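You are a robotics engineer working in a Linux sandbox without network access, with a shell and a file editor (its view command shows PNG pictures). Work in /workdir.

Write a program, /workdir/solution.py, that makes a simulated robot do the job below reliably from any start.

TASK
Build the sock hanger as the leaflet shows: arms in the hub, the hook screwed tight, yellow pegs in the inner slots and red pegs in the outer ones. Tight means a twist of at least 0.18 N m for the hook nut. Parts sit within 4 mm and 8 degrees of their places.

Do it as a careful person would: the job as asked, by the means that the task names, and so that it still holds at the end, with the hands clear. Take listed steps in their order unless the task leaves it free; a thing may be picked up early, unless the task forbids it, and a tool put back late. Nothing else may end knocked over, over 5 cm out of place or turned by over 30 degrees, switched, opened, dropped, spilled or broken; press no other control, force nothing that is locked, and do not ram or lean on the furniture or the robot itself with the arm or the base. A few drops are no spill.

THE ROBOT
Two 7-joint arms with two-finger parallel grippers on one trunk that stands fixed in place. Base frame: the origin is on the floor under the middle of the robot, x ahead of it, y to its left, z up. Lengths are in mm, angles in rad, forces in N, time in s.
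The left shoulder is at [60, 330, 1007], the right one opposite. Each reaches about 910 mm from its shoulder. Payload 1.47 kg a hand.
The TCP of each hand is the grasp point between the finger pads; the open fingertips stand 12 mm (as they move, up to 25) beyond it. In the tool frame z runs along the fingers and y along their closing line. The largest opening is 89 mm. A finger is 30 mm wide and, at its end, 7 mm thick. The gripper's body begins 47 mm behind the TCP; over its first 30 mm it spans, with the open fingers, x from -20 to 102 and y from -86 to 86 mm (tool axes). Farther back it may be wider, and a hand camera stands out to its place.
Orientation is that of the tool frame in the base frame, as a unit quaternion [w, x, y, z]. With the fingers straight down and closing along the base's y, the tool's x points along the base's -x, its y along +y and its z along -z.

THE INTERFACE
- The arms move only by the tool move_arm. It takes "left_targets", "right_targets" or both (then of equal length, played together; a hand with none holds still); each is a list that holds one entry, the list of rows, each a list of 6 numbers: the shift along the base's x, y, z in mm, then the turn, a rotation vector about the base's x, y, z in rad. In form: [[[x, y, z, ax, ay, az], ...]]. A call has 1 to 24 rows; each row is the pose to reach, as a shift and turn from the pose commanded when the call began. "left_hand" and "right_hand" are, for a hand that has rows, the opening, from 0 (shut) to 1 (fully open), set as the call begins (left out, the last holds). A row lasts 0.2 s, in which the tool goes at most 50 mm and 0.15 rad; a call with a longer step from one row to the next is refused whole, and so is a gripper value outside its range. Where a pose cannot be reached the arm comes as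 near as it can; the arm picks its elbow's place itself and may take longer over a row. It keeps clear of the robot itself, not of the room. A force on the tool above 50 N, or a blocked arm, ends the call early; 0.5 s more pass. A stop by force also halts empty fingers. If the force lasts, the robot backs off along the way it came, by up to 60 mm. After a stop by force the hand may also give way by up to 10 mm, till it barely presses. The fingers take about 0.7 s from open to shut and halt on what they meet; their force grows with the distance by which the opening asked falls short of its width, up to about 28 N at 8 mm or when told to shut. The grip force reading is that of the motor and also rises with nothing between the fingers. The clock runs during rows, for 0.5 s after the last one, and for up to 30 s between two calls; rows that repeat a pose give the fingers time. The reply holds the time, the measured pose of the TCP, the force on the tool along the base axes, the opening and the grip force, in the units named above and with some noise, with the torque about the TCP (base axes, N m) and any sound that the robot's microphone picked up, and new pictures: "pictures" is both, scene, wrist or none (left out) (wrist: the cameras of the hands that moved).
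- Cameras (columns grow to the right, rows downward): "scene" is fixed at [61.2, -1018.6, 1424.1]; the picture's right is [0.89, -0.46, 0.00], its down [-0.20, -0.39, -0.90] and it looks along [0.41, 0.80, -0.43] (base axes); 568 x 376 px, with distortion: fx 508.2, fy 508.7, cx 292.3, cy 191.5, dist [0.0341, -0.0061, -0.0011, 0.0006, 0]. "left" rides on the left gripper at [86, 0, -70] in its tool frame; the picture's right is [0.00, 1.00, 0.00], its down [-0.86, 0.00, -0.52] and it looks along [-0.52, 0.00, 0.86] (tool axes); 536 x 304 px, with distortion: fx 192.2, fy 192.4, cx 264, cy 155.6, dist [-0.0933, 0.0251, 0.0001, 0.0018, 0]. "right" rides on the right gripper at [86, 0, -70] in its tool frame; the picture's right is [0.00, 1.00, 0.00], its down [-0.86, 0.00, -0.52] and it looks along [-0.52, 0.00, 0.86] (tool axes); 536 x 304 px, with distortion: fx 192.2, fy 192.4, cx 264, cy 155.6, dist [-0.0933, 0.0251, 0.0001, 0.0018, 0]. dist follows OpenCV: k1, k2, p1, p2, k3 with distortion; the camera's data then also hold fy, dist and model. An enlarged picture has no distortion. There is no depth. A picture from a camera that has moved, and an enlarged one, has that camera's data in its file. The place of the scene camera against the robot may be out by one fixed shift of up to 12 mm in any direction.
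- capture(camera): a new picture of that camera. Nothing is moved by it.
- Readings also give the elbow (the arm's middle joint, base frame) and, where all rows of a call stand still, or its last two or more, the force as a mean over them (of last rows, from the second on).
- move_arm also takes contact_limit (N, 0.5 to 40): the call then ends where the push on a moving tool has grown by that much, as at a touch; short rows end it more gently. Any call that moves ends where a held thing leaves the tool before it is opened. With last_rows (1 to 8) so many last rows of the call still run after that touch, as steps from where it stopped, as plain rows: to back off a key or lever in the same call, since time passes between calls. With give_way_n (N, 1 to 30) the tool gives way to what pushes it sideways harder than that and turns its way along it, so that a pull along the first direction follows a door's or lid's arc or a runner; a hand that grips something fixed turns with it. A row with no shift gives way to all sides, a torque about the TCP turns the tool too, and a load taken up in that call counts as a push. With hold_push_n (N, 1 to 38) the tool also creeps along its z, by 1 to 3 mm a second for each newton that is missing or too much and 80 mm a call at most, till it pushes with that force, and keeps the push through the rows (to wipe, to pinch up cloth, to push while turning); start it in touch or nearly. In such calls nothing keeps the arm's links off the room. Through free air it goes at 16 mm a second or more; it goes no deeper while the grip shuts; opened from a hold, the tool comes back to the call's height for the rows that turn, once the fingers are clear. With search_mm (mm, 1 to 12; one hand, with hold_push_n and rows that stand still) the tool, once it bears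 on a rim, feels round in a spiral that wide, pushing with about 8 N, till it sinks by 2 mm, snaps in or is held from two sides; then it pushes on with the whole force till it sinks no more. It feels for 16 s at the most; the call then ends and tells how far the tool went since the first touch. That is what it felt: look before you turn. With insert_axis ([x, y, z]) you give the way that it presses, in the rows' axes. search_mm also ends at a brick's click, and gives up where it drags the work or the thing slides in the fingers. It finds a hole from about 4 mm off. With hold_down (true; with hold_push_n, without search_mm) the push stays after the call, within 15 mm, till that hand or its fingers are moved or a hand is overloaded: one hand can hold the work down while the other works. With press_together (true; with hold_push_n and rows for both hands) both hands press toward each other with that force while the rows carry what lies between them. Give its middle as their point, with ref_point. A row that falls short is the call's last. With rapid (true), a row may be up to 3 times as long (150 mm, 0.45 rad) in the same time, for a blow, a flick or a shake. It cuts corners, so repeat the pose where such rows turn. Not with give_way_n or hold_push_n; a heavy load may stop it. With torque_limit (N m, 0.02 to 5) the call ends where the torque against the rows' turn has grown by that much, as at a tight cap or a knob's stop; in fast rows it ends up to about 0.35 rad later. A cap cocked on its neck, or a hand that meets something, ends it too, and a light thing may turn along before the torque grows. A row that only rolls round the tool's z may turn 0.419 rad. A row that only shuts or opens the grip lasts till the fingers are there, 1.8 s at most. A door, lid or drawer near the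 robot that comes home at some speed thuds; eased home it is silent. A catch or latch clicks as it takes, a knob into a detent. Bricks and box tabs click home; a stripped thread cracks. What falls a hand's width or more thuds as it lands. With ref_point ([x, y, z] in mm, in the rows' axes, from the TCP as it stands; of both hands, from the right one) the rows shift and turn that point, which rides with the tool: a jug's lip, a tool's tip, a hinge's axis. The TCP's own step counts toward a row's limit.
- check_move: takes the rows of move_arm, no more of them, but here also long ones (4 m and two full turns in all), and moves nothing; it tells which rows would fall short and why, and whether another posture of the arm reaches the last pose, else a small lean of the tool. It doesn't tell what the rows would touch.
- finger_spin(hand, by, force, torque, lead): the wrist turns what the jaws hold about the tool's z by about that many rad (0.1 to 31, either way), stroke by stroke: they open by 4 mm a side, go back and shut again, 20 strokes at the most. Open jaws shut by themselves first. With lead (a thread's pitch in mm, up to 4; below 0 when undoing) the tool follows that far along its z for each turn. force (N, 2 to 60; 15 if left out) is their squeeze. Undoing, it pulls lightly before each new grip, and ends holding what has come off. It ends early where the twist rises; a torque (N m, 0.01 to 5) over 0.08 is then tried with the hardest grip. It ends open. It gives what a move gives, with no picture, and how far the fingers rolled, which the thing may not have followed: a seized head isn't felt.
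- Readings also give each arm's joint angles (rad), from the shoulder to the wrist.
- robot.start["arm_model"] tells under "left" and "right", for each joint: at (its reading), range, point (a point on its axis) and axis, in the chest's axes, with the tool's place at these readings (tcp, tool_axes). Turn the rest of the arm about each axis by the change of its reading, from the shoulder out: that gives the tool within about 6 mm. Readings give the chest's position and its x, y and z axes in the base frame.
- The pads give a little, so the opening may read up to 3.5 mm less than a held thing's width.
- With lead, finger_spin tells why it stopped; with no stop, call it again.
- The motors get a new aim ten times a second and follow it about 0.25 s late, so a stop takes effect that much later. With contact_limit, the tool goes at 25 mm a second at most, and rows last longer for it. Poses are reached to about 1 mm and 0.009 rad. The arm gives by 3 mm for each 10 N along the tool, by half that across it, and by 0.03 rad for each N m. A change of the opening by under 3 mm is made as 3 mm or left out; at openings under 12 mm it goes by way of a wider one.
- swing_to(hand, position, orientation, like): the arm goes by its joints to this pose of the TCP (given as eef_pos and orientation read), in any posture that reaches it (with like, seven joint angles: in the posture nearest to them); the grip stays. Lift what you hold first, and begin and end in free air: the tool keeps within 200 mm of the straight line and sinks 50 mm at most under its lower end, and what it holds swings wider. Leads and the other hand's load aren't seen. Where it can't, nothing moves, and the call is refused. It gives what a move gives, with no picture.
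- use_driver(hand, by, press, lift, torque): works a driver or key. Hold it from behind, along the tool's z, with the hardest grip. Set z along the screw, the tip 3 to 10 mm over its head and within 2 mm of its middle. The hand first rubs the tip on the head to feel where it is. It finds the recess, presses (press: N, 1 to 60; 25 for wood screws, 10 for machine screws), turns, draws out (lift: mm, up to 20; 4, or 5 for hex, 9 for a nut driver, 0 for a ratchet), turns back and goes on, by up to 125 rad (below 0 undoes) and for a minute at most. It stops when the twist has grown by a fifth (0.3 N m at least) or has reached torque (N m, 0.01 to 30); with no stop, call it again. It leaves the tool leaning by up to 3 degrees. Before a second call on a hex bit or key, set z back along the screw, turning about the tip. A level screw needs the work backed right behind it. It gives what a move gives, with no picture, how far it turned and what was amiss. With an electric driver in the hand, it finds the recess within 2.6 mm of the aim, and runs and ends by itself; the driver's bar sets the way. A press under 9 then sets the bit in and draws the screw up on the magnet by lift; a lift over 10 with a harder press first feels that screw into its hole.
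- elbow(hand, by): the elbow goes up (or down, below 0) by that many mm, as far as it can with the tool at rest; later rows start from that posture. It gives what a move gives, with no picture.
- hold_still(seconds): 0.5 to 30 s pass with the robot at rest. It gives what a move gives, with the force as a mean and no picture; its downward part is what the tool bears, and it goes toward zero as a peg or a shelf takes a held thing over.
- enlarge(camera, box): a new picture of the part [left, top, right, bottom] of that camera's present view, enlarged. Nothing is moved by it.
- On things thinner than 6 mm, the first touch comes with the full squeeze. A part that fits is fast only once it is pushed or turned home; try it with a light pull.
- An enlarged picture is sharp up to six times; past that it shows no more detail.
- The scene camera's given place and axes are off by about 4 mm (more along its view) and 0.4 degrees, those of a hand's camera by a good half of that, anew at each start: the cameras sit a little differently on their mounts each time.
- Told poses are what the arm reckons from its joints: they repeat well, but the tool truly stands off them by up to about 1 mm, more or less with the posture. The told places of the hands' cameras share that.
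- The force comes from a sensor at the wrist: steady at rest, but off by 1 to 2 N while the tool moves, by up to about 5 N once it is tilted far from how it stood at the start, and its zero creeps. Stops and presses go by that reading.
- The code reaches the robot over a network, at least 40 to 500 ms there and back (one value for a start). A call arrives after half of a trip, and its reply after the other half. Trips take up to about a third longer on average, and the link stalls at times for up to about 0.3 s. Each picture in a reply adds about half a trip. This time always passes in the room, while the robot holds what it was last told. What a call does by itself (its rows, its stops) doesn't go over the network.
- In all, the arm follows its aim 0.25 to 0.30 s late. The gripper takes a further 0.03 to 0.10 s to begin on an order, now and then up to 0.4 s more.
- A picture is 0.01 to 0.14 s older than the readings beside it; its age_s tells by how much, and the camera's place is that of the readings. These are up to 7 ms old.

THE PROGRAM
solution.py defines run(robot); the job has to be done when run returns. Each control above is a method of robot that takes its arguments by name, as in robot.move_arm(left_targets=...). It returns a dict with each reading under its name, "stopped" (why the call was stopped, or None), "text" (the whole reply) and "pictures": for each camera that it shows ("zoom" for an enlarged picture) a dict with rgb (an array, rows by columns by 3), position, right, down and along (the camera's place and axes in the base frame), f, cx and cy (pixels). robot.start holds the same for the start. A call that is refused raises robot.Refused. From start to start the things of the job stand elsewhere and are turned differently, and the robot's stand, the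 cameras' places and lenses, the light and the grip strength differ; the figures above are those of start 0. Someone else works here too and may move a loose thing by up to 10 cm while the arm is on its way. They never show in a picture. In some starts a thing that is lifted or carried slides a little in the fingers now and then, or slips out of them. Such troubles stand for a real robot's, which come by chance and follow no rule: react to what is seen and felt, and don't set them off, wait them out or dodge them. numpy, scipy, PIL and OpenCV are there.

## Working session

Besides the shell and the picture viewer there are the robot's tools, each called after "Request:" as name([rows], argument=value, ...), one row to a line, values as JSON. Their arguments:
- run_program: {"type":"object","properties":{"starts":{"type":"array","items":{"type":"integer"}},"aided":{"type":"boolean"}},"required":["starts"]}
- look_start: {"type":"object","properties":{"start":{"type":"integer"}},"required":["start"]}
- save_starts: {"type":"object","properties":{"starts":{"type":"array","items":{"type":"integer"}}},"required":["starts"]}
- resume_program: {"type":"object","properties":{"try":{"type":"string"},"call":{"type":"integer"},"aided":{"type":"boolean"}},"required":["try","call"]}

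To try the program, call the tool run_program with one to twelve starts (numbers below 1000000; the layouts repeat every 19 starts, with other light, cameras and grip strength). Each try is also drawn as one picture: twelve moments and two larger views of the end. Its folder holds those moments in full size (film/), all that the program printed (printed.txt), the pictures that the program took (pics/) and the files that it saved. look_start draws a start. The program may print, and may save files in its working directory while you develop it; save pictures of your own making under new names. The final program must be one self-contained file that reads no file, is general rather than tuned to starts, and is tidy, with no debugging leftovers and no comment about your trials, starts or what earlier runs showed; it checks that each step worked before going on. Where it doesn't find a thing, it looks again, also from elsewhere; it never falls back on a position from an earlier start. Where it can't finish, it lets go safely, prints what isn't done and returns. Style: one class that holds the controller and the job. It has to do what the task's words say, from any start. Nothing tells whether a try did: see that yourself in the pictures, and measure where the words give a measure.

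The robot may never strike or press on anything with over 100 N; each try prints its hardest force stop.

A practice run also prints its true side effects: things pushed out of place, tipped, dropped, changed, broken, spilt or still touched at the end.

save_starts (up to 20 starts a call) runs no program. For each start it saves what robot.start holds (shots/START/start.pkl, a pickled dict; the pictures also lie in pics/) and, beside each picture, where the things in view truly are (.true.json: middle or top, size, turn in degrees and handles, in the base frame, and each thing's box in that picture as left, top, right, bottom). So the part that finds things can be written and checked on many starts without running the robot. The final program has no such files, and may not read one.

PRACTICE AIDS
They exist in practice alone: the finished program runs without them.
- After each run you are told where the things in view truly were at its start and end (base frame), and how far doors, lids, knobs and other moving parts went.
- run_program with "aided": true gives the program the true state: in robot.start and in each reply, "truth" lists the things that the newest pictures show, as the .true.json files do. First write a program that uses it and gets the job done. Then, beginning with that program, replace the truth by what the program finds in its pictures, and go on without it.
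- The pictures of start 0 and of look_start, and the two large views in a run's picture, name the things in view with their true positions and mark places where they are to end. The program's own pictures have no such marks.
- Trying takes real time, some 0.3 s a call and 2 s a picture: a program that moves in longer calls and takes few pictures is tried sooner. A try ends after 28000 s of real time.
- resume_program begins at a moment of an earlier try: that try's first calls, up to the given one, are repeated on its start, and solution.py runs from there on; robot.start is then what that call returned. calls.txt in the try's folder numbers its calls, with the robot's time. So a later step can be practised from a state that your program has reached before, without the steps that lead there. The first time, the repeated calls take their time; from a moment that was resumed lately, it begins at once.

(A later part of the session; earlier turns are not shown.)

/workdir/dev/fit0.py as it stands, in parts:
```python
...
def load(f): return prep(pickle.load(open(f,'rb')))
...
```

```bash
cd /workdir && ls -la . dev runs && cat mk.sh && cat dev/p1_geometry.py
```

```text
.:
total 64
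drwxr-xr-x  7 agent agent  4096 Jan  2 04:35 .
drwxr-xr-x 22 root  root   4096 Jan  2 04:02 ..
drwxr-xr-x  2 agent agent  4096 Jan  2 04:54 dev
-rwxr-xr-x  1 agent agent    48 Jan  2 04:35 mk.sh
drwxr-xr-x  2 agent agent  4096 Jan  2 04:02 pics
drwxr-xr-x  8 agent agent  4096 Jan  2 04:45 runs
drwxr-xr-x 21 agent agent  4096 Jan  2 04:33 shots
-rw-r--r--  1 agent agent 32128 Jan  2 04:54 solution.py
drwxr-xr-x  3 agent agent  4096 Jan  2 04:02 start0

dev:
total 88
drwxr-xr-x 2 agent agent  4096 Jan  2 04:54 .
drwxr-xr-x 7 agent agent  4096 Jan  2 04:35 ..
-rw-r--r-- 1 agent agent  1270 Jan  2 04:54 dbg.py
-rw-r--r-- 1 agent agent  1333 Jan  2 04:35 e1.py
-rw-r--r-- 1 agent agent  1038 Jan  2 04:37 e2.py
-rw-r--r-- 1 agent agent  2199 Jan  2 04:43 e3.py
-rw-r--r-- 1 agent agent  1678 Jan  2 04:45 e4.py
-rw-r--r-- 1 agent agent   552 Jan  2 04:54 e5.py
-rw-r--r-- 1 agent agent  5790 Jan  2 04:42 fit0.py
-rw-r--r-- 1 agent agent  2213 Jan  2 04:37 kin.py
-rw-r--r-- 1 agent agent  2841 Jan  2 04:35 lib0.py
-rw-r--r-- 1 agent agent   549 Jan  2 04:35 mont.py
-rw-r--r-- 1 agent agent 12088 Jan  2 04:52 p1_geometry.py
-rw-r--r-- 1 agent agent  5347 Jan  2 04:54 p2_vision.py
-rw-r--r-- 1 agent agent 12871 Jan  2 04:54 p3_control.py

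runs:
total 32
drwxr-xr-x 8 agent agent 4096 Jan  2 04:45 .
drwxr-xr-x 7 agent agent 4096 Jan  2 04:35 ..
drwxr-xr-x 3 agent agent 4096 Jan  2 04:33 002_start1
drwxr-xr-x 4 agent agent 4096 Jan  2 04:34 003_start10
drwxr-xr-x 4 agent agent 4096 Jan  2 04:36 004_start0
drwxr-xr-x 4 agent agent 4096 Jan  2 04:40 005_start5
drwxr-xr-x 4 agent agent 4096 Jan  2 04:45 006_start5
drwxr-xr-x 4 agent agent 4096 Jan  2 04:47 007_start6
#!/bin/bash
cd /workdir; cat "$@" > solution.py
"""Builds the sock hanger: arms into the hub, hook nut screwed tight, yellow pegs, red pegs.

Every part is located by fitting its edge model to pictures from the hand cameras. Grasps, hand-overs
and paths are chosen with the arms' own kinematics and a clearance check. Poses are 4 x 4 matrices in
the base frame; lengths are in mm and angles in rad.
"""
from functools import lru_cache
from itertools import product
from types import SimpleNamespace as Record

import cv2
import numpy as np
from numpy.linalg import inv, norm
from scipy.spatial import ConvexHull
from scipy.spatial.transform import Rotation

HANDS = ("left", "right")
OTHER = {"left": "right", "right": "left"}
X, Y, Z = np.eye(3)
PI = np.pi
FULL_OPENING = 88.9
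TABLE_HEIGHT = 740.0
BOARD = 8.0                                # thickness of the boards that the parts lie on
HUB_HEIGHT = 104.0                         # from the table to the top of the hub's crown
ARM_SEAT = 12.55                           # from the hub's axis to the head of a seated arm
SLOTS = {"yellow": 59.5, "red": 103.5}     # from an arm's head to the slot for each colour
PEG_HEAD, PEG_LENGTH = 12.0, 72.0
STUD = 12.0


# ---------------------------------------------------------------- poses

def shift(x=0.0, y=0.0, z=0.0):
    pose = np.eye(4)
    pose[:3, 3] = x, y, z
    return pose


def turn(x=0.0, y=0.0, z=0.0):
    pose = np.eye(4)
    pose[:3, :3] = Rotation.from_rotvec([x, y, z]).as_matrix()
    return pose


def frame(origin, x, y, z):
    pose = shift(*origin)
    pose[:3, :3] = Rotation.from_matrix(np.column_stack([x, y, z])).as_matrix()
    return pose


def nudge(step):
    return shift(*step[:3]) @ turn(*step[3:])


def apply(pose, points):
    return np.asarray(points, float) @ pose[:3, :3].T + pose[:3, 3]


def unit(v):
    return v / (norm(v, axis=-1, keepdims=True) + 1e-12)


def between(a, b):
    """The shift and the rotation vector, in base axes, that lead from pose a to pose b."""
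    return np.r_[b[:3, 3] - a[:3, 3], Rotation.from_matrix(b[:3, :3] @ a[:3, :3].T).as_rotvec()]


def advance(pose, step):
    moved = turn(*step[3:]) @ pose
    moved[:3, 3] = pose[:3, 3] + step[:3]
    return moved


def apart(a, b):
    step = between(a, b)
    return norm(step[:3]), norm(step[3:])


def about(point, rotation):
    return shift(*point) @ rotation @ shift(*-np.asarray(point, float))


def heading(v):
    return np.arctan2(v[1], v[0])


def wrap(angle, period=2 * PI):
    return (angle + period / 2) % period - period / 2


def upright(yaw, lean=0.0):
    """Tool pointing down with its camera towards yaw; lean swings the fingers towards the camera."""
    return turn(z=yaw) @ turn(x=PI) @ turn(y=lean)


# ---------------------------------------------------------------- shapes

def box(x0, x1, y0, y1, z0, z1):
    return np.array(list(product((x0, x1), (y0, y1), (z0, z1))), float)


def drum(*rings, sides=16):
    """Corners of a convex body of revolution given as (radius, height) pairs."""
    a = np.arange(sides) * 2 * PI / sides
    return np.vstack([np.c_[r * np.cos(a), r * np.sin(a), np.full(sides, z)] for r, z in rings])


def line(a, b, count, radius=0.0):
    """Edge samples as rows of point, tangent and radius; a radius marks the outline of a rod."""
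    a, b = np.array(a, float), np.array(b, float)
    t = (np.arange(count)[:, None] + 0.75) / (count + 0.5)
    return np.c_[a + t * (b - a), np.tile(unit(b - a), (count, 1)), np.full(count, radius)]


def rod(a, b, count, radius):
    return np.vstack([line(a, b, count, radius), line(a, b, count, -radius)])


def circle(radius, z, count):
    a = np.arange(count) * 2 * PI / count
    flat = np.zeros(count)
    return np.c_[radius * np.cos(a), radius * np.sin(a), flat + z, -np.sin(a), np.cos(a), flat, flat]


def outline(corners, z, counts):
    ends = zip(corners, corners[1:] + corners[:1], counts)
    return np.vstack([line((*a, z), (*b, z), n) for a, b, n in ends])


def rectangle(x0, x1, half, z, counts):
    return outline([(x0, half), (x1, half), (x1, -half), (x0, -half)], z, counts * 2)


def moved_edges(pose, edges):
    return np.c_[apply(pose, edges[:, :3]), edges[:, 3:6] @ pose[:3, :3].T, edges[:, 6]]


def skin_of(bodies, spacing):
    """Points that cover the surfaces of convex bodies."""
    points = []
    for corners in bodies:
        for triangle in corners[ConvexHull(corners).simplices]:
            n = int(norm(triangle - np.roll(triangle, 1, 0), axis=1).max() / spacing * 1.5) + 1
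            weights = [(i, j, n - i - j) for i in range(n + 1) for j in range(n + 1 - i)]
            points.append(np.array(weights) / n @ triangle)
    points = np.vstack(points)
    first = np.unique(np.round(points / spacing), axis=0, return_index=True)[1]
    return np.vstack([points[first], *[corners for corners in bodies if len(corners) <= 16]])


def shape(bodies, edges=(), spacing=8.0):
    """A rigid thing: convex bodies for clearance and occlusion, edges for fitting."""
    planes = [np.unique(ConvexHull(corners).equations.round(5), axis=0) for corners in bodies]
    corners = np.vstack(bodies)
    centre = (corners.min(0) + corners.max(0)) / 2
    return Record(bodies=bodies, planes=np.vstack(planes), corners=corners, centre=centre,
                  starts=np.cumsum([0] + [len(p) for p in planes[:-1]]),
                  radius=norm(corners - centre, axis=1).max(), skin=skin_of(bodies, spacing),
                  edges=np.vstack(edges) if len(edges) else None)


def hub_shape():
    """Origin in the middle of the crown's top, a T-slot on each of the x and y axes."""
    bodies = [box(-12.2, 12.2, -12.2, 12.2, -20, 0), drum((32, -24), (32, -20), sides=24), drum((4, 0), (4, STUD)),
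              drum((15, -99), (15, -24)), drum((50, -HUB_HEIGHT), (50, -98.6), sides=24)]
    edges = [circle(32, -19.7, 48), circle(49.9, -98.6, 72)]
    for k in range(4):
        pose = turn(z=k * PI / 2)
        parts = [line((12.2, -8.45, 0), (12.2, 8.45, 0), 5)]
        for s in (1, -1):
            wall = [(12.2, 8.45 * s), (20.9, 8.45 * s), (20.9, 4.5 * s), (27.95, 4.5 * s), (27.95, 12.15 * s),
                    (12.2, 12.15 * s)]
            parts += [outline(wall, 0, [3, 2, 3, 3, 5])] + [line((*c, 0), (*c, -20), 3) for c in wall[2:5]]
            bodies += [apply(pose, box(11, 28, 8.45 * s, 12.2 * s, -20, 0)),
                       apply(pose, box(20.9, 28, 4.5 * s, 12.2 * s, -20, 0))]
        edges.append(moved_edges(pose, np.vstack(parts)))
    return shape(bodies, edges)


def arm_shape():
    """Origin on the top face at the end of the T-head, x towards the tip."""
    half = [(0, 7.9), (7.8, 7.9), (7.8, 3.95), (21.65, 3.95), (21.65, 10.95), (121.35, 10.95)]
    edges = [outline(half + [(x, -y) for x, y in half[::-1]], 0, [3, 2, 4, 3, 20, 6, 20, 3, 4, 2, 3, 5]),
             rectangle(21.65, 121.35, 10.95, -11.8, [20, 6])]
    for s in (1, -1):
        edges += [line((x, 10.95 * s, 0), (x, 10.95 * s, -11.8), 3) for x in (21.65, 121.35)]
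        edges += [line((x, 7.9 * s, 0), (x, 7.9 * s, -17.3), 4) for x in (0, 7.8)]
        edges += [line((9, 2.3 * s, -19.8), (23, 2.3 * s, -19.8), 4), line((2, 6.2 * s, -19.8), (6, 6.2 * s, -19.8), 2)]
    edges += [rectangle(x - 9.15, x + 9.15, 6.28, z, [5, 4]) for x in SLOTS.values() for z in (0, -11.8)]
    bodies = [np.vstack([box(0, 7.8, -7.9, 7.9, -17.5, 0), box(1.7, 6.1, -6.2, 6.2, -19.9, -19)]),
              np.vstack([box(7, 25.3, -3.95, 3.95, -17.5, 0), box(7, 23.6, -2.3, 2.3, -19.9, -19)]),
              box(21.65, 121.35, 6.28, 10.95, -11.8, 0), box(21.65, 121.35, -10.95, -6.28, -11.8, 0)]
    bodies += [box(a, b, -10.95, 10.95, -11.8, 0) for a, b in ((21.65, 50.35), (68.65, 94.35), (112.65, 121.35))]
    return shape(bodies, edges)


def peg_shape():
    """Origin in the middle of the head's top, x along the head, the legs towards -z."""
    legs = [(8.2, -14.5), (8.1, -24), (6.3, -44), (6.1, -63), (4.1, -PEG_LENGTH)]
    edges = [rectangle(-12, 12, 8, -1.2, [7, 5]), rectangle(-12, 12, 8, -PEG_HEAD, [7, 5]),
             rectangle(-4.1, 4.1, 5.3, -PEG_LENGTH, [3, 4])]
    for s, t in product((1, -1), repeat=2):
        edges.append(line((12 * s, 8 * t, -1.2), (12 * s, 8 * t, -PEG_HEAD), 3))
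        edges += [line((a[0] * s, 5.3 * t, a[1]), (b[0] * s, 5.3 * t, b[1]), n)
                  for a, b, n in zip(legs, legs[1:], (3, 5, 5, 3))]
    rings = [box(-x, x, -5.3, 5.3, z, z) for x, z in legs]
    bodies = [np.vstack([box(-12, 12, -8, 8, -PEG_HEAD, -1.2), box(-10.8, 10.8, -6.8, 6.8, -1, 0)]),
              np.vstack(rings[:3]), np.vstack(rings[2:])]
    return shape(bodies, edges, 6.0)


def nut_shape(d=(26, 25.3, 0.8, 9.2, 16.5, 27, 62, 18, 3.9, -0.6, 3.5)):
    """Origin in the middle of the disc's underside, z up the hook, which bulges towards +x."""
    rim, lip, low, high, cone, stem, mid, ring, tube, first, last = d
    path = [(0, 0, cone), (0, 0, stem)]
    path += [(ring * np.cos(a), 0, mid + ring * np.sin(a)) for a in np.linspace(first, last, 11)]
    counts = [4, 7] + [2] * 10
    edges = [circle(lip, low, 40), circle(lip, high, 40), circle(4.2, 0, 10), rod((0, 0, low), (0, 0, high), 4, rim)]
    edges += [rod(a, b, n, tube) for a, b, n in zip(path, path[1:], counts)]
    bodies = [drum((lip, low - 0.5), (lip, high), (5, cone), sides=24)]
    for a, b in zip(np.array(path), np.array(path[1:])):
        along = unit(b - a)
        bodies.append(apply(frame(a, Y, np.cross(along, Y), along), drum((tube, 0), (tube, norm(b - a)), sides=6)))
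    return shape(bodies, edges)


def leaflet_shape():
    """Origin in the middle of the front lower edge, x to the back."""
    corners = [(0, -210, 2), (0, 210, 2), (135, 210, 265), (135, -210, 265)]
    edges = [line(a, b, 24) for a, b in zip(corners, corners[1:] + corners[:1])]
    return shape([np.array(corners + [(193, -210, 0), (193, 210, 0)], float)], edges, 80.0)


def fingertip(opening):
    """How far the fingertips stand beyond the TCP."""
    return np.sqrt(55.0 ** 2 - (opening / 2 - 9) ** 2) - 30


@lru_cache(maxsize=None)
def gripper_shape(opening):
    tip, y = fingertip(opening), opening / 2
    knuckle = 49 + 0.42 * opening, -32 - 0.36 * opening
    bodies = [np.vstack([box(-20, 20, -42, 42, -49, -48), box(-27, 27, -52, 52, -90, -62),
                         box(-38, 38, -40, 40, -150, -140)]),
              box(-55, -27, -14, 14, -130, -76), box(70, 105, -15, 15, -97, -48),
              np.vstack([box(35, 36, -6, 6, -122, -106), box(79, 80, -6, 6, -92, -76)])]
    for s in (1, -1):
        link = [(y, tip - 44), (y + 13, tip - 36), knuckle, (knuckle[0], knuckle[1] - 10), (50, -82), (15, -52)]
        bodies += [np.vstack([box(-15.5, 15.5, s * y, s * (y + 6.5), tip - 45, tip - 3.5),
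                              box(-12, 12, s * y, s * (y + 6), tip - 1, tip)]),
                   box(-9, 9, s * (y + 6), s * (y + 13), tip - 45, tip - 9),
                   np.array([(x, s * a, b) for a, b in link for x in (-15, 15)])]
    hand = shape(bodies, spacing=13.0)
    hand.blinds = shape(bodies[:1] + bodies[4:], spacing=100.0)
    hand.skin = np.vstack([hand.skin, skin_of([bodies[4], bodies[7]], 6.0)])
    return hand


def distance(body, points):
    """A lower bound of each point's distance from a shape, in the shape's frame; negative inside."""
    heights = points @ body.planes[:, :3].T + body.planes[:, 3]
    return np.maximum.reduceat(heights, body.starts, axis=1).min(1)


def hidden(body, points, eye, margin):
    """Which points the shape, grown by the margin, hides from the eye; all in the shape's frame."""
    normals = body.planes[:, :3].T
    rate = (eye - points) @ normals
    rate[np.abs(rate) < 1e-9] = 1e-9
    t = (margin - body.planes[:, 3] - points @ normals) / rate
    enter = np.maximum.reduceat(np.where(rate < 0, t, 0), body.starts, axis=1)
    leave = np.minimum.reduceat(np.where(rate > 0, t, 1), body.starts, axis=1)
    return (np.maximum(enter, 0) < np.minimum(leave, 1)).any(1)


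HUB, ARM, PEG, NUT, LEAFLET = hub_shape(), arm_shape(), peg_shape(), nut_shape(), leaflet_shape()
RACK = shape([box(-28, 28, -12, 12, -PEG_LENGTH, -43)])
```

```bash
cd /workdir && cat dev/p2_vision.py dev/p3_control.py dev/dbg.py dev/e5.py
```

```text
# ---------------------------------------------------------------- pictures

def camera_pose(picture):
    return frame(picture["position"], picture["right"], picture["down"], picture["along"])


def make_view(picture, camera, blinds):
    """A distortion-free picture with its camera's pose and the (pose, shape) pairs that block it."""
    rgb = picture["rgb"].astype(np.float32) / 255
    image = cv2.GaussianBlur(np.sqrt(rgb), (0, 0), 0.7)
    grain = np.median(norm(np.diff(image, axis=1), axis=2))
    return Record(rgb=rgb, image=image, threshold=max(0.011, 1.5 * grain), camera=camera, blinds=blinds,
                  f=picture["f"], middle=np.array([picture["cx"], picture["cy"]]), size=np.array(rgb.shape[1::-1]))


def project(view, points):
    local = (points - view.camera[:3, 3]) @ view.camera[:3, :3]
    return view.middle + view.f * local[..., :2] / np.maximum(local[..., 2:], 1.0)


def inside(view, pixels, border):
    return ((pixels >= border) & (pixels <= view.size - 1 - border)).all(-1)


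def sample(image, pixels):
    pixels = pixels.astype(np.float32)
    return cv2.remap(image, pixels[..., 0], pixels[..., 1], cv2.INTER_LINEAR, borderMode=cv2.BORDER_REPLICATE)


def visible_edges(view, body, pose):
    """The edge samples that the view shows: their points in the body's frame, pixels and normals."""
    eye = view.camera[:3, 3]
    local_eye = apply(inv(pose), eye)
    points, tangents, radii = np.split(body.edges, [3, 6], axis=1)
    rays = unit(points - local_eye)
    across = np.cross(tangents, rays)
    points = points + unit(across) * radii
    world = apply(pose, points)
    pixels = project(view, world)
    along = unit(project(view, apply(pose, points + tangents)) - pixels)
    shown = inside(view, pixels, 3) & (norm(across, axis=1) > 0.25) & ~hidden(body, points, local_eye, -0.25)
    for place, blind in view.blinds:
        back = inv(place)
        shown[shown] = ~hidden(blind, apply(back, world[shown]), apply(back, eye), 0.8)
    return points[shown], pixels[shown], np.c_[along[:, 1], -along[:, 0]][shown]


def find_edges(view, pixels, normals, window):
    """The offset along each normal to the likeliest edge within the window, and whether there is one."""
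    offsets = np.arange(-window - 1, window + 1.1, 0.5)
    lines = pixels[:, None] + offsets[:, None] * normals[:, None]
    side = np.c_[-normals[:, 1], normals[:, 0]][:, None]
    profile = sum(sample(view.image, lines + k * side) for k in (-1.5, 0, 1.5)) / 3
    slope = norm(profile[:, 2:] - profile[:, :-2], axis=2)
    before, here, after, offsets = slope[:, :-2], slope[:, 1:-1], slope[:, 2:], offsets[2:-2]
    peaks = (here >= before) & (here > after) & (here > view.threshold)
    merit = peaks * np.sqrt(here) * np.exp(-(offsets / (0.85 * window)) ** 2)
    best = np.arange(len(pixels)), merit.argmax(1)
    bend = np.minimum(before[best] - 2 * here[best] + after[best], -1e-9)
    return offsets[best[1]] + np.clip(0.25 * (before[best] - after[best]) / bend, -0.5, 0.5), merit[best] > 0


def match_edges(view, body, pose, window):
    points, pixels, normals = visible_edges(view, body, pose)
    if not len(points):
        return points, pixels, normals, 0
    offsets, found = find_edges(view, pixels, normals, window)
    return points[found], (pixels + offsets[:, None] * normals)[found], normals[found], len(points)


def edge_errors(view, pose, points, targets, normals):
    """Pixel errors with their derivatives by a nudge of the body and by a nudge of the camera."""
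    relative = inv(view.camera) @ pose
    local = apply(relative, points)
    flat = local[:, :2] / local[:, 2:]
    errors = ((view.middle + view.f * flat - targets) * normals).sum(1)
    slope = np.c_[normals, -(normals * flat).sum(1)] * view.f / local[:, 2:]
    own = slope @ relative[:3, :3]
    return errors, np.c_[own, np.cross(points, own)], -np.c_[slope, np.cross(local, slope)]


def fit(body, pose, views, windows=(10, 6, 4, 2.5, 2), spread=(30, 30, 30, 0.5, 0.5, 0.5), trim=None):
    """Moves a pose until the body's edges lie on those of the views.

    spread is the expected error of the given pose along and about the body's axes. With trim, the like
    spread of the camera's mount, the views' cameras are corrected too. The result's score is the share
    of the visible samples that lie on an edge.
    """
    stiffness = 1 / np.square(np.r_[spread, trim if trim else [1e-6] * 6])
    gone = np.zeros(12)
    for window in windows:
        matches = [match_edges(view, body, pose, window) for view in views]
        for _ in range(3):
            terms = [edge_errors(view, pose, *match[:3]) for view, match in zip(views, matches)]
            errors = np.concatenate([term[0] for term in terms])
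            slopes = np.vstack([np.c_[term[1], term[2]] for term in terms])
            scale = max(0.5, window / 4)
            weighted = slopes.T / (scale ** 2 + errors ** 2) / 4
            step = -np.linalg.solve(weighted @ slopes + np.diag(stiffness), weighted @ errors + stiffness * gone)
            gone += step
            pose = pose @ nudge(step[:6])
            for view in views if trim else ():
                view.camera = view.camera @ nudge(step[6:])
    count = sum(match[3] for match in matches)
    return Record(pose=pose, count=count, score=np.exp(-errors ** 2).sum() / max(count, 25))


class SockHanger:
    """The controller of both arms and the job that it does with them."""

    def __init__(self, robot):
        self.robot = robot
        self.readings = dict(robot.start)
        self.hands = {name: self.describe_hand(name) for name in HANDS}
        self.left, self.right = self.hands.values()
        self.table = TABLE_HEIGHT
        self.things = []

    # ------------------------------------------------------------ kinematics

    def describe_hand(self, name):
        start = self.robot.start
        model, picture = start["arm_model"][name], start["pictures"][name]
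        chest = frame(start["chest position"], *start["chest axes"])
        axes = unit(np.array(model["axis"]) @ chest[:3, :3].T)
        home = chest @ frame(model["tcp"], *model["tool_axes"])
        aim = frame(start[name + "_eef_pos"], *home[:3, :3].T)
        return Record(name=name, side=1 if name == "left" else -1, zero=np.array(model["at"]),
                      limits=np.array(model["range"]).T, points=apply(chest, model["point"]), axes=axes,
                      cross=np.array([np.cross(np.eye(3), axis) for axis in axes]), home=home, aim=aim,
                      mount=inv(aim) @ camera_pose(picture), trim=np.eye(4), lens=picture, load=None)

    @staticmethod
    def forward(hand, postures):
        """Tool poses, joint points and joint axes for rows of joint angles."""
        angles = np.atleast_2d(postures) - hand.zero
        rotation, offset = np.tile(np.eye(3), (len(angles), 1, 1)), np.zeros((len(angles), 3))
        points, axes = [], []
        for point, axis, cross, angle in zip(hand.points, hand.axes, hand.cross, angles.T[:, :, None, None]):
            points.append(rotation @ point + offset)
            axes.append(rotation @ axis)
            rotation = rotation @ (np.eye(3) + np.sin(angle) * cross + (1 - np.cos(angle)) * cross @ cross)
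            offset = points[-1] - rotation @ point
        poses = np.tile(np.eye(4), (len(angles), 1, 1))
        poses[:, :3, :3], poses[:, :3, 3] = rotation, offset
        return poses @ hand.home, np.stack(points, 1), np.stack(axes, 1)

    def postures(self, hand, poses):
        """Elbow-up joint angles for tool poses, and the strain of each: infinite where out of reach."""
        poses = np.asarray(poses).reshape(-1, 4, 4)
        wrist = poses[:, :3, 3] - 240 * poses[:, :3, 2] - hand.points[0]
        q = np.tile([0, 0.2, 0, 1.7, 0, 1.3, 0], (len(poses), 1))
        q[:, 0] = heading(wrist.T) * hand.axes[0, 2]
        now = self.forward(hand, q)[0]
        twist = np.swapaxes(now[:, :3, :3], 1, 2) @ poses[:, :3, :3]
        spin = np.arctan2(twist[:, 1, 0] - twist[:, 0, 1], twist[:, 0, 0] + twist[:, 1, 1])
        q[:, 6] = spin * np.sign(hand.axes[6] @ hand.home[:3, 2])
        free, todo = [0, 1, 3, 4, 5, 6], np.arange(len(poses))
        for _ in range(30):
            now, points, axes = self.forward(hand, q[todo])
            turns = Rotation.from_matrix(poses[todo, :3, :3] @ np.swapaxes(now[:, :3, :3], 1, 2)).as_rotvec()
            error = np.c_[(poses[todo, :3, 3] - now[:, :3, 3]) / 300, turns]
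            slopes = np.concatenate([np.cross(axes, now[:, None, :3, 3] - points) / 300, axes], 2)[:, free]
            step = np.linalg.solve(slopes @ np.swapaxes(slopes, 1, 2) + 1e-3 * np.eye(6), slopes @ error[..., None])[..., 0]
            q[todo[:, None], free] += step / np.maximum(1, np.abs(step).max(1, keepdims=True) / 0.5)
            q[:, 3] = np.maximum(q[:, 3], 0.45)
            todo = todo[norm(error, axis=1) > 1e-3]
            if not len(todo):
                break
        q[:, [4, 6]] = wrap(q[:, [4, 6]])
        room = np.minimum(q - hand.limits[0], hand.limits[1] - q).min(1) - 0.07
        slack = np.minimum.reduce([room * 2, (q[:, 3] - 0.62), (q[:, 5] - 0.25)])
        strain = np.where(slack > 0, np.maximum(0, 1 - slack / 0.4) ** 2, np.inf)
        strain[todo] = np.inf
        return q, strain

    def joints(self, hand):
        return np.array(self.readings[hand.name + "_joint angles"])

    def pose(self, hand):
        w, x, y, z = self.readings[hand.name + "_orientation"]
        return shift(*self.readings[hand.name + "_eef_pos"]) @ turn(*Rotation.from_quat([x, y, z, w]).as_rotvec())

    def opening(self, hand):
        return self.readings[hand.name + "_gripper_width"]

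    # ------------------------------------------------------------ clearance

    def stance(self, hand, posture=None, opening=None):
        """A hand's tool pose, gripper shape and arm (as balls) in a posture, by default the present one."""
        poses, points, _ = self.forward(hand, self.joints(hand) if posture is None else posture)
        tool, (shoulder, elbow, wrist) = poses[0], points[0, [0, 3, 5]]
        balls = np.vstack([np.linspace(shoulder, elbow, 5), np.linspace(elbow, wrist, 7)[1:],
                           apply(tool, [(0, 0, -245), (0, 0, -205), (0, 0, -165)])])
        return Record(tool=tool, gripper=gripper_shape(round(self.opening(hand) if opening is None else opening)),
                      balls=balls, radii=np.array([70] * 5 + [70, 70, 65, 60, 60, 55, 52, 45, 42]))

    def obstacles(self, *ignored):
        return [(thing.pose, thing.shape) for thing in self.things
                if thing.pose is not None and not any(thing is other for other in ignored)]

    @staticmethod
    def gap(points, obstacles, radii=0.0):
        """The least distance, up to 40 mm, of points or balls from (pose, shape) pairs."""
        least, radii = 40.0, np.broadcast_to(radii, len(points))
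        for pose, body in obstacles:
            near = norm(points - apply(pose, body.centre), axis=1) < body.radius + radii + least
            if near.any():
                least = min(least, (distance(body, apply(inv(pose), points[near])) - radii[near]).min())
        return least

    def mutual_gap(self, a, b):
        """The least distance between two stances, the grippers among themselves left aside."""
        balls = (norm(a.balls[:, None] - b.balls, axis=2) - a.radii[:, None] - b.radii).min()
        return min(balls, self.gap(a.balls, [(b.tool, b.gripper)], a.radii),
                   self.gap(b.balls, [(a.tool, a.gripper)], b.radii))

    def arm_gap(self, stance, obstacles):
        """How far the arm's links stay from the table and the obstacles."""
        over_table = stance.balls[:, 2] - stance.radii - self.table - 25
        return min(over_table.min(), self.gap(stance.balls, obstacles, stance.radii))

    def clearance(self, hand, posture, obstacles, other):
        """The free room round the arm, its gripper and its load in a posture."""
        stance = self.stance(hand, posture)
        points = apply(stance.tool, stance.gripper.skin)
        if hand.load:
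            points = np.vstack([points, apply(stance.tool @ hand.load.grip, hand.load.shape.skin)])
        return min(points[:, 2].min() - self.table - 22, self.gap(points, obstacles + [(other.tool, other.gripper)]),
                   self.arm_gap(stance, obstacles), self.mutual_gap(stance, other))

    # ------------------------------------------------------------ motion

    def call(self, control, **arguments):
        reply = getattr(self.robot, control)(**arguments)
        self.readings.update(reply)
        return reply

    def move(self, hand, goal=None, opening=None, step=25.0, spin=0.12, rest=1, **options):
        """Goes straight to a pose, at most step mm and spin rad a row. Tells whether it got there unstopped."""
        goal = hand.aim if goal is None else goal
        if opening is not None:
            options[hand.name + "_hand"] = float(np.clip(opening / FULL_OPENING, 0, 1))
        while True:
            way = between(hand.aim, goal)
            count = int(max(norm(way[:3]) / step, norm(way[3:]) / spin)) + 1
            shares = np.minimum(np.arange(1, count + rest + 1) / count, 1)[:24]
            reply = self.call("move_arm", **{hand.name + "_targets": [np.outer(shares, way).tolist()]}, **options)
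            if reply["stopped"]:
                hand.aim = self.pose(hand)
                return False
            hand.aim = advance(hand.aim, way * shares[-1])
            if shares[-1] == 1:
                return True

    def grip(self, hand, opening):
        self.move(hand, opening=opening, rest=0)
        return self.opening(hand)

    def swing(self, hand, posture):
        goal = self.forward(hand, posture)[0][0]
        x, y, z, w = Rotation.from_matrix(goal[:3, :3]).as_quat().tolist()
        reply = self.call("swing_to", hand=hand.name, position=goal[:3, 3].tolist(), orientation=[w, x, y, z],
                          like=posture.tolist())
        hand.aim = self.pose(hand) if reply["stopped"] else goal
        return not reply["stopped"]

    def route(self, hand, goal):
        """Postures that lead to the goal posture, raised at the shoulder as far as the way needs it."""
        obstacles, other = self.obstacles(), self.stance(self.hands[OTHER[hand.name]])
        start = self.joints(hand)
        ends = [self.clearance(hand, q, obstacles, other) for q in (start, goal)]

        def free(a, b):
            path = np.linspace(a, b, int((np.abs(b - a) / [0.03, 0.03, 0.1, 0.04, 0.08, 0.08, 0.15]).max()) + 2)
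            tips = self.forward(hand, path)[0][:, :3, 3]
            if tips[:, 2].min() < min(tips[0, 2], tips[-1, 2]) - 35:
                return False
            need = 16 if ends[0] > 20 < ends[1] else np.minimum(16, np.minimum(
                ends[0] - 2 + 0.1 * norm(tips - self.pose(hand)[:3, 3], axis=1),
                ends[1] - 2 + 0.1 * norm(tips - self.forward(hand, goal)[0][0, :3, 3], axis=1)))
            return all(self.clearance(hand, q, obstacles, other) > room
                       for q, room in zip(path, np.broadcast_to(need, len(path))))

        lifts = (0, 0.12, 0.25, 0.42, 0.65)
        for first, last in sorted(product(lifts, repeat=2), key=lambda pair: max(pair) + 0.3 * sum(pair)):
            stops = [start] + [q - lift * np.eye(7)[1] for q, lift in ((start, first), (goal, last)) if lift] + [goal]
            if all(free(a, b) for a, b in zip(stops, stops[1:])):
                return stops
        return None

    def travel(self, hand, goal):
        """Takes the tool through free air to a pose."""
        (posture,), (strain,) = self.postures(hand, goal)
        stops = self.route(hand, posture) if strain < np.inf else None
        if stops is None:
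            raise RuntimeError(f"the {hand.name} hand has no free way")
        for a, b in zip(stops, stops[1:]):
            pieces = int(np.abs(b - a)[:6].max() / 1.1) + 1
            for q in np.linspace(a, b, pieces + 1)[1:]:
                if not self.swing(hand, q):
                    raise RuntimeError(f"the {hand.name} hand was stopped on its way: {self.readings['stopped']}")
        self.move(hand, goal, rest=0)

    def park(self, hand):
        goal = shift(290, 500 * hand.side, 1100) @ upright(0.6 * hand.side)
        if apart(hand.aim, goal)[0] > 5:
            self.travel(hand, goal)

    # ------------------------------------------------------------ looking

    def look(self, hand, points=None, margin=10.0):
        """A view through the hand's camera, enlarged to the given points and a margin in mm round them."""
        lens = hand.lens
        size = np.array(lens["rgb"].shape[1::-1])
        low, span = np.zeros(2), size
        if points is not None:
            local = apply(inv(hand.aim @ hand.mount @ hand.trim), points)
            depth = np.maximum(local[:, 2:], 20)
            flat = np.clip(local[:, :2] / depth, -1.7, 1.7)
            square = (flat ** 2).sum(1, keepdims=True)
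            flat *= 1 + lens["dist"][0] * square + lens["dist"][1] * square ** 2
            pixels = np.vstack([flat + s * margin / depth for s in (1, -1)]) * lens["f"] + (lens["cx"], lens["cy"])
            pixels = np.clip(pixels, 0, size)
            span = size * np.clip((np.ptp(pixels, axis=0) / size).max(), 1 / 6, 1)
            low = np.clip((pixels.min(0) + pixels.max(0) - span) / 2, 0, size - span)
        area = [int(round(v)) for v in (*low, *(low + span))]
        picture = self.call("enlarge", camera=hand.name, box=area)["pictures"]["zoom"]
        told = camera_pose(picture)
        tool, other = told @ inv(hand.mount), self.stance(self.hands[OTHER[hand.name]])
        view = make_view(picture, told @ hand.trim, [(tool, self.stance(hand).gripper.blinds)])
        if apart(tool, other.tool)[0] < 350:
            view.blinds.append((other.tool, other.gripper))
        view.tool, view.told = tool, told
        return view

    @staticmethod
    def viewpoint(hand, target, orientation, reach):
        """The tool pose that puts the target on the camera's axis, reach mm away."""
        return shift(*target) @ orientation @ shift(*-apply(hand.mount, (0, 0, reach)))


import pickle, time
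from PIL import Image
np.set_printoptions(precision=2, suppress=True, linewidth=160)
def dump_view(v):
    return dict(rgb=(v.rgb*255+.5).astype(np.uint8), f=v.f, cx=v.middle[0], cy=v.middle[1], camera=v.camera, told=v.told, tool=v.tool, opening=v.opening, hand=v.hand)
def load_view(f):
    d=pickle.load(open(f,'rb')); v=make_view(d,d['camera'],[(d['tool'],gripper_shape(round(d['opening'])).blinds)]); v.tool=d['tool']; v.told=d['told']; v.hand=d['hand']; v.opening=d['opening']; return v
def overlay(v, items, k=2):
    im=cv2.resize((v.rgb*255).astype(np.uint8),None,fx=k,fy=k,interpolation=cv2.INTER_CUBIC)
    for body,pose in items:
        for a in visible_edges(v,body,pose)[1]: cv2.circle(im,tuple(np.round(((a+.5)*k-.5)*16).astype(int)),9*k,(255,0,255),-1,cv2.LINE_AA,4)
    return Image.fromarray(im)
def ps(M):
    return f"{M[:3,3]} {Rotation.from_matrix(M[:3,:3]).as_euler('ZYX',degrees=True)}"
class Dev(SockHanger):
    n=0
    def look(self,hand,*a,**k):
        v=super().look(hand,*a,**k); v.opening=self.opening(hand); v.hand=hand.name
        self.n+=1; v.n=self.n; pickle.dump(dump_view(v),open(f'v{self.n:03d}.pkl','wb')); return v
    def truth(self,name): return [t for t in self.robot.start['truth'] if t['name']==name]
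def run(robot):
    j=Dev(robot); L,R=j.left,j.right
    j.park(R)
    for hand,ys in((L,(480,130)),(R,(-20,-270))):
        for y in ys:
            for x,lean in((440,0.2),):
                j.travel(hand,shift(x,y,1130)@upright(PI if False else (PI*0.5 if False else PI-hand.side*0.0),lean)) if False else None
                p=shift(470,y,1130)@upright(0,0.42)
                j.travel(hand,p); print(j.joints(hand),j.readings['clock'])
                j.look(hand); j.look(hand,np.array([[350,y-200,760],[780,y+200,760]]),0)
        j.park(hand)
```

View /workdir/start0/pics/000_scene.png

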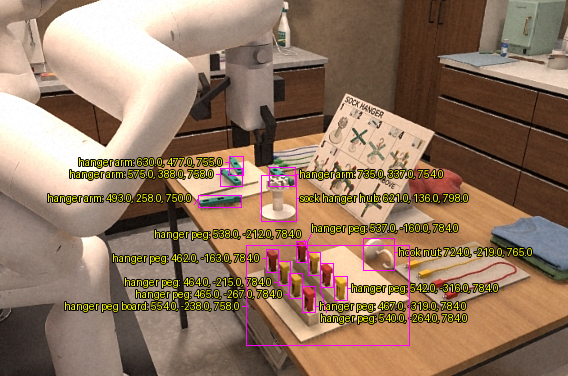

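```bash
cd /workdir && python - <<'E'
import json,glob
for n in range(19):
    seen={}
    for f in sorted(glob.glob(f'shots/{n}/pics/*.true.json')):
        d=json.load(open(f))
        if n==0 and 'scene' in f: print(json.dumps(d)[:1500])
        L=d if isinstance(d,list) else d.get('things',d)
        for t in L:
            seen.setdefault(t['name'],set()).add(tuple(t.get('centre',t.get('top')))+(t.get('yaw'),tuple(t['size'])))
    print(n,{k:len(v) for k,v in seen.items()}, seen.get('sock hanger leaflet'))
E
cat runs/007_start6/printed.txt | tail -30; cat dev/mont.py
```

```text
{"time_s": 0.0, "things": [{"name": "sock hanger hub", "centre": [621.0, 136.0, 798.0], "size": [100.0, 100.0, 116.0], "yaw": -176.0, "tilt": 0, "foot_top_z": [740.0, 856.0], "box": [261, 175, 296, 221]}, {"name": "hanger arm", "centre": [493.0, 258.0, 750.0], "size": [122.0, 22.0, 20.0], "yaw": 173.0, "tilt": 0, "foot_top_z": [740.0, 760.0], "box": [198, 195, 241, 207]}, {"name": "hanger peg", "centre": [465.0, -267.0, 784.0], "size": [24.0, 16.0, 72.0], "yaw": -88.0, "tilt": 0, "foot_top_z": [748.0, 820.0], "box": [289, 273, 302, 298]}, {"name": "hanger peg", "centre": [462.0, -163.0, 784.0], "size": [24.0, 16.0, 72.0], "yaw": -88.0, "tilt": 0, "foot_top_z": [748.0, 820.0], "box": [266, 249, 278, 272]}, {"name": "hanger arm", "centre": [630.0, 477.0, 755.0], "size": [122.0, 22.0, 20.0], "yaw": -97.0, "tilt": 5, "foot_top_z": [740.0, 770.0], "box": [229, 156, 243, 175]}, {"name": "hanger peg", "centre": [542.0, -316.0, 784.0], "size": [24.0, 16.0, 72.0], "yaw": -88.0, "tilt": 0, "foot_top_z": [748.0, 820.0], "box": [334, 276, 347, 300]}, {"name": "hanger peg", "centre": [467.0, -319.0, 784.0], "size": [24.0, 16.0, 72.0], "yaw": -88.0, "tilt": 0, "foot_top_z": [748.0, 820.0], "box": [302, 286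, 315, 312]}, {"name": "hanger arm", "centre": [575.0, 388.0, 758.0], "size": [122.0, 22.0, 20.0], "yaw": -86.0, "tilt": 0, "foot_top_z": [748.0, 768.0], "box": [220, 168, 242, 186]}, {"name": "hanger peg", "centre": [538.0, -212.0, 784.0], "size": [24.0, 16.0, 72.0], "yaw": -88.0, "tilt"
0 {'sock hanger hub': 1, 'hanger arm': 4, 'hanger peg': 8, 'hook nut': 1, 'hanger peg board': 1} None
1 {'sock hanger hub': 1, 'hanger arm': 4, 'hanger peg': 8, 'hook nut': 1, 'hanger peg board': 1, 'yellow plug': 1} None
2 {'sock hanger hub': 1, 'hanger arm': 4, 'hanger peg': 8, 'hook nut': 1, 'red plug': 1, 'hanger peg board': 1} None
3 {'sock hanger hub': 1, 'hanger arm': 4, 'hanger peg': 8, 'hook nut': 1, 'hanger peg board': 1} None
4 {'sock hanger hub': 1, 'hanger arm': 4, 'hanger peg': 8, 'hook nut': 1, 'hanger peg board': 1, 'sock hanger leaflet': 1} {(740.0, 115.0, 873.0, -87.0, (420.0, 193.0, 265.0))}
5 {'sock hanger hub': 1, 'hanger arm': 4, 'hanger peg': 8, 'hook nut': 1, 'hanger peg board': 1} None
6 {'sock hanger hub': 1, 'hanger arm': 4, 'hanger peg': 8, 'hook nut': 1, 'hanger peg board': 1, 'hanger arm board': 1} None
7 {'sock hanger hub': 1, 'hanger arm': 4, 'hanger peg': 8, 'hook nut': 1, 'hanger peg board': 1, 'red plug': 1} None
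8 {'sock hanger hub': 1, 'hanger arm': 4, 'hanger peg': 8, 'hook nut': 1, 'hanger peg board': 1, 'sock hanger leaflet': 1} {(845.0, 113.0, 873.0, -91.0, (420.0, 193.0, 265.0))}
9 {'sock hanger hub': 1, 'hanger arm': 4, 'hanger peg': 8, 'hook nut': 1, 'hanger peg board': 1} None
10 {'sock hanger hub': 1, 'hanger arm': 4, 'hanger peg': 8, 'hook nut': 1, 'hanger peg board': 1, 'yellow plug': 1} None
11 {'sock hanger hub': 1, 'hanger arm': 4, 'hanger peg': 8, 'hook nut': 1, 'hanger peg board': 1, 'yellow plug': 1} None
12 {'sock hanger hub': 1, 'hanger arm': 4, 'hanger peg': 8, 'hook nut': 1, 'hanger peg board': 1, 'red plug': 1} None
13 {'sock hanger hub': 1, 'hanger arm': 4, 'hanger peg': 8, 'hook nut': 1, 'hanger peg board': 1, 'yellow plug': 1} None
14 {'sock hanger hub': 1, 'hanger arm': 4, 'hanger peg': 8, 'hook nut': 1, 'hanger peg board': 1, 'sock hanger leaflet': 1} {(740.0, 220.0, 873.0, -90.0, (420.0, 193.0, 265.0))}
15 {'sock hanger hub': 1, 'hanger arm': 4, 'hanger peg': 8, 'hook nut': 1, 'hanger peg board': 1} None
16 {'sock hanger hub': 1, 'hanger arm': 4, 'hanger peg': 8, 'hook nut': 1, 'hanger peg board': 1, 'red plug': 1} None
17 {'sock hanger hub': 1, 'hanger arm': 4, 'hanger peg': 8, 'hook nut': 1, 'hanger peg board': 1, 'hanger arm board': 1} None
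18 {'sock hanger hub': 1, 'hanger arm': 4, 'hanger peg': 8, 'hook nut': 1, 'hanger peg board': 1, 'hanger arm board': 1} None
       [ 1.,  0., -0.]]))
grip 62.1 0.1 None
fing070 [np.float64(141.37030226666806), np.float64(85.69731782146826), np.float64(385.560465812658), np.float64(224.1932314744178)] 2.09 times; it has an f, cx and cy of its own
(array([ 429.9,  -20.1, 1049.8]), array([[-0.,  1., -0.],
       [-0.,  0.,  1.],
       [ 1.,  0., -0.]]))
grip 39.9 0.1 None
fing045 [np.float64(141.37030226666806), np.float64(85.69731782146826), np.float64(385.560465812658), np.float64(224.1932314744178)] 2.09 times; it has an f, cx and cy of its own
(array([ 429.9,  -20.1, 1049.8]), array([[-0.,  1., -0.],
       [-0.,  0.,  1.],
       [ 1.,  0., -0.]]))
grip 21.9 0.1 None
fing025 [np.float64(141.37030226666806), np.float64(85.69731782146826), np.float64(385.560465812658), np.float64(224.1932314744178)] 2.09 times; it has an f, cx and cy of its own
(array([ 429.9,  -20.1, 1049.8]), array([[-0.,  1., -0.],
       [-0.,  0.,  1.],
       [ 1.,  0., -0.]]))
grip 0.0 23.0 None
fing000 [np.float64(141.37030226666806), np.float64(85.69731782146826), np.float64(385.560465812658), np.float64(224.1932314744178)] 2.09 times; it has an f, cx and cy of its own
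(array([ 429.9,  -20.1, 1049.8]), array([[-0.,  1., -0.],
       [-0.,  0.,  1.],
       [ 1.,  0., -0.]]))
grip 21.9 0.0 None
go right [ 430.  -20. 1050.] err [-0.1  0.   0.1] [0.   0.   2.83] None F [0.3, -0.2, 0.0] q [0.232, -0.061, -0.035, 2.449, 1.71, 1.438, -0.826]
side [np.float64(103.9445953134213), np.float64(83.00345625414353), np.float64(423.1722794378633), np.float64(264.05796366800615)] 1.55 times; it has an f, cx and cy of its own
(array([ 429.9,  -20. , 1050.1]), array([[ 1.,  0., -0.],
       [ 0.,  0.,  1.],
       [ 0., -1.,  0.]]))
sides [np.float64(227.3055117221371), 0, np.float64(518.2377726663195), np.float64(182.01679300592886)] 1.96 times; it has an f, cx and cy of its own
go right [ 430.  -20. 1050.] err [ 0.   0.1 -0.3] [-2.  6.  4.] None F [0.4, -0.7, 0.1] q [0.23, -0.061, -0.033, 2.449, 1.71, 1.436, 0.752]
side2 [np.float64(103.9445953134213), np.float64(83.00345625414353), np.float64(423.1722794378633), np.float64(264.05796366800615)] 1.55 times; it has an f, cx and cy of its own
import sys
from PIL import Image, ImageDraw
# usage: mont.py cols scale files...
cols=int(sys.argv[1]); sc=float(sys.argv[2]); fs=sys.argv[3:]
ims=[Image.open(f).convert('RGB') for f in fs]
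w=int(max(i.width for i in ims)*sc);h=int(max(i.height for i in ims)*sc)
W=Image.new('RGB',(w*cols,h*((len(ims)+cols-1)//cols)))
for k,(f,i) in enumerate(zip(fs,ims)):
    i=i.resize((int(i.width*sc),int(i.height*sc)),Image.LANCZOS); ImageDraw.Draw(i).text((3,3),f.split('/')[-1],fill=(255,255,0))
    W.paste(i,((k%cols)*w,(k//cols)*h))
W.save('/tmp/m.png')
```

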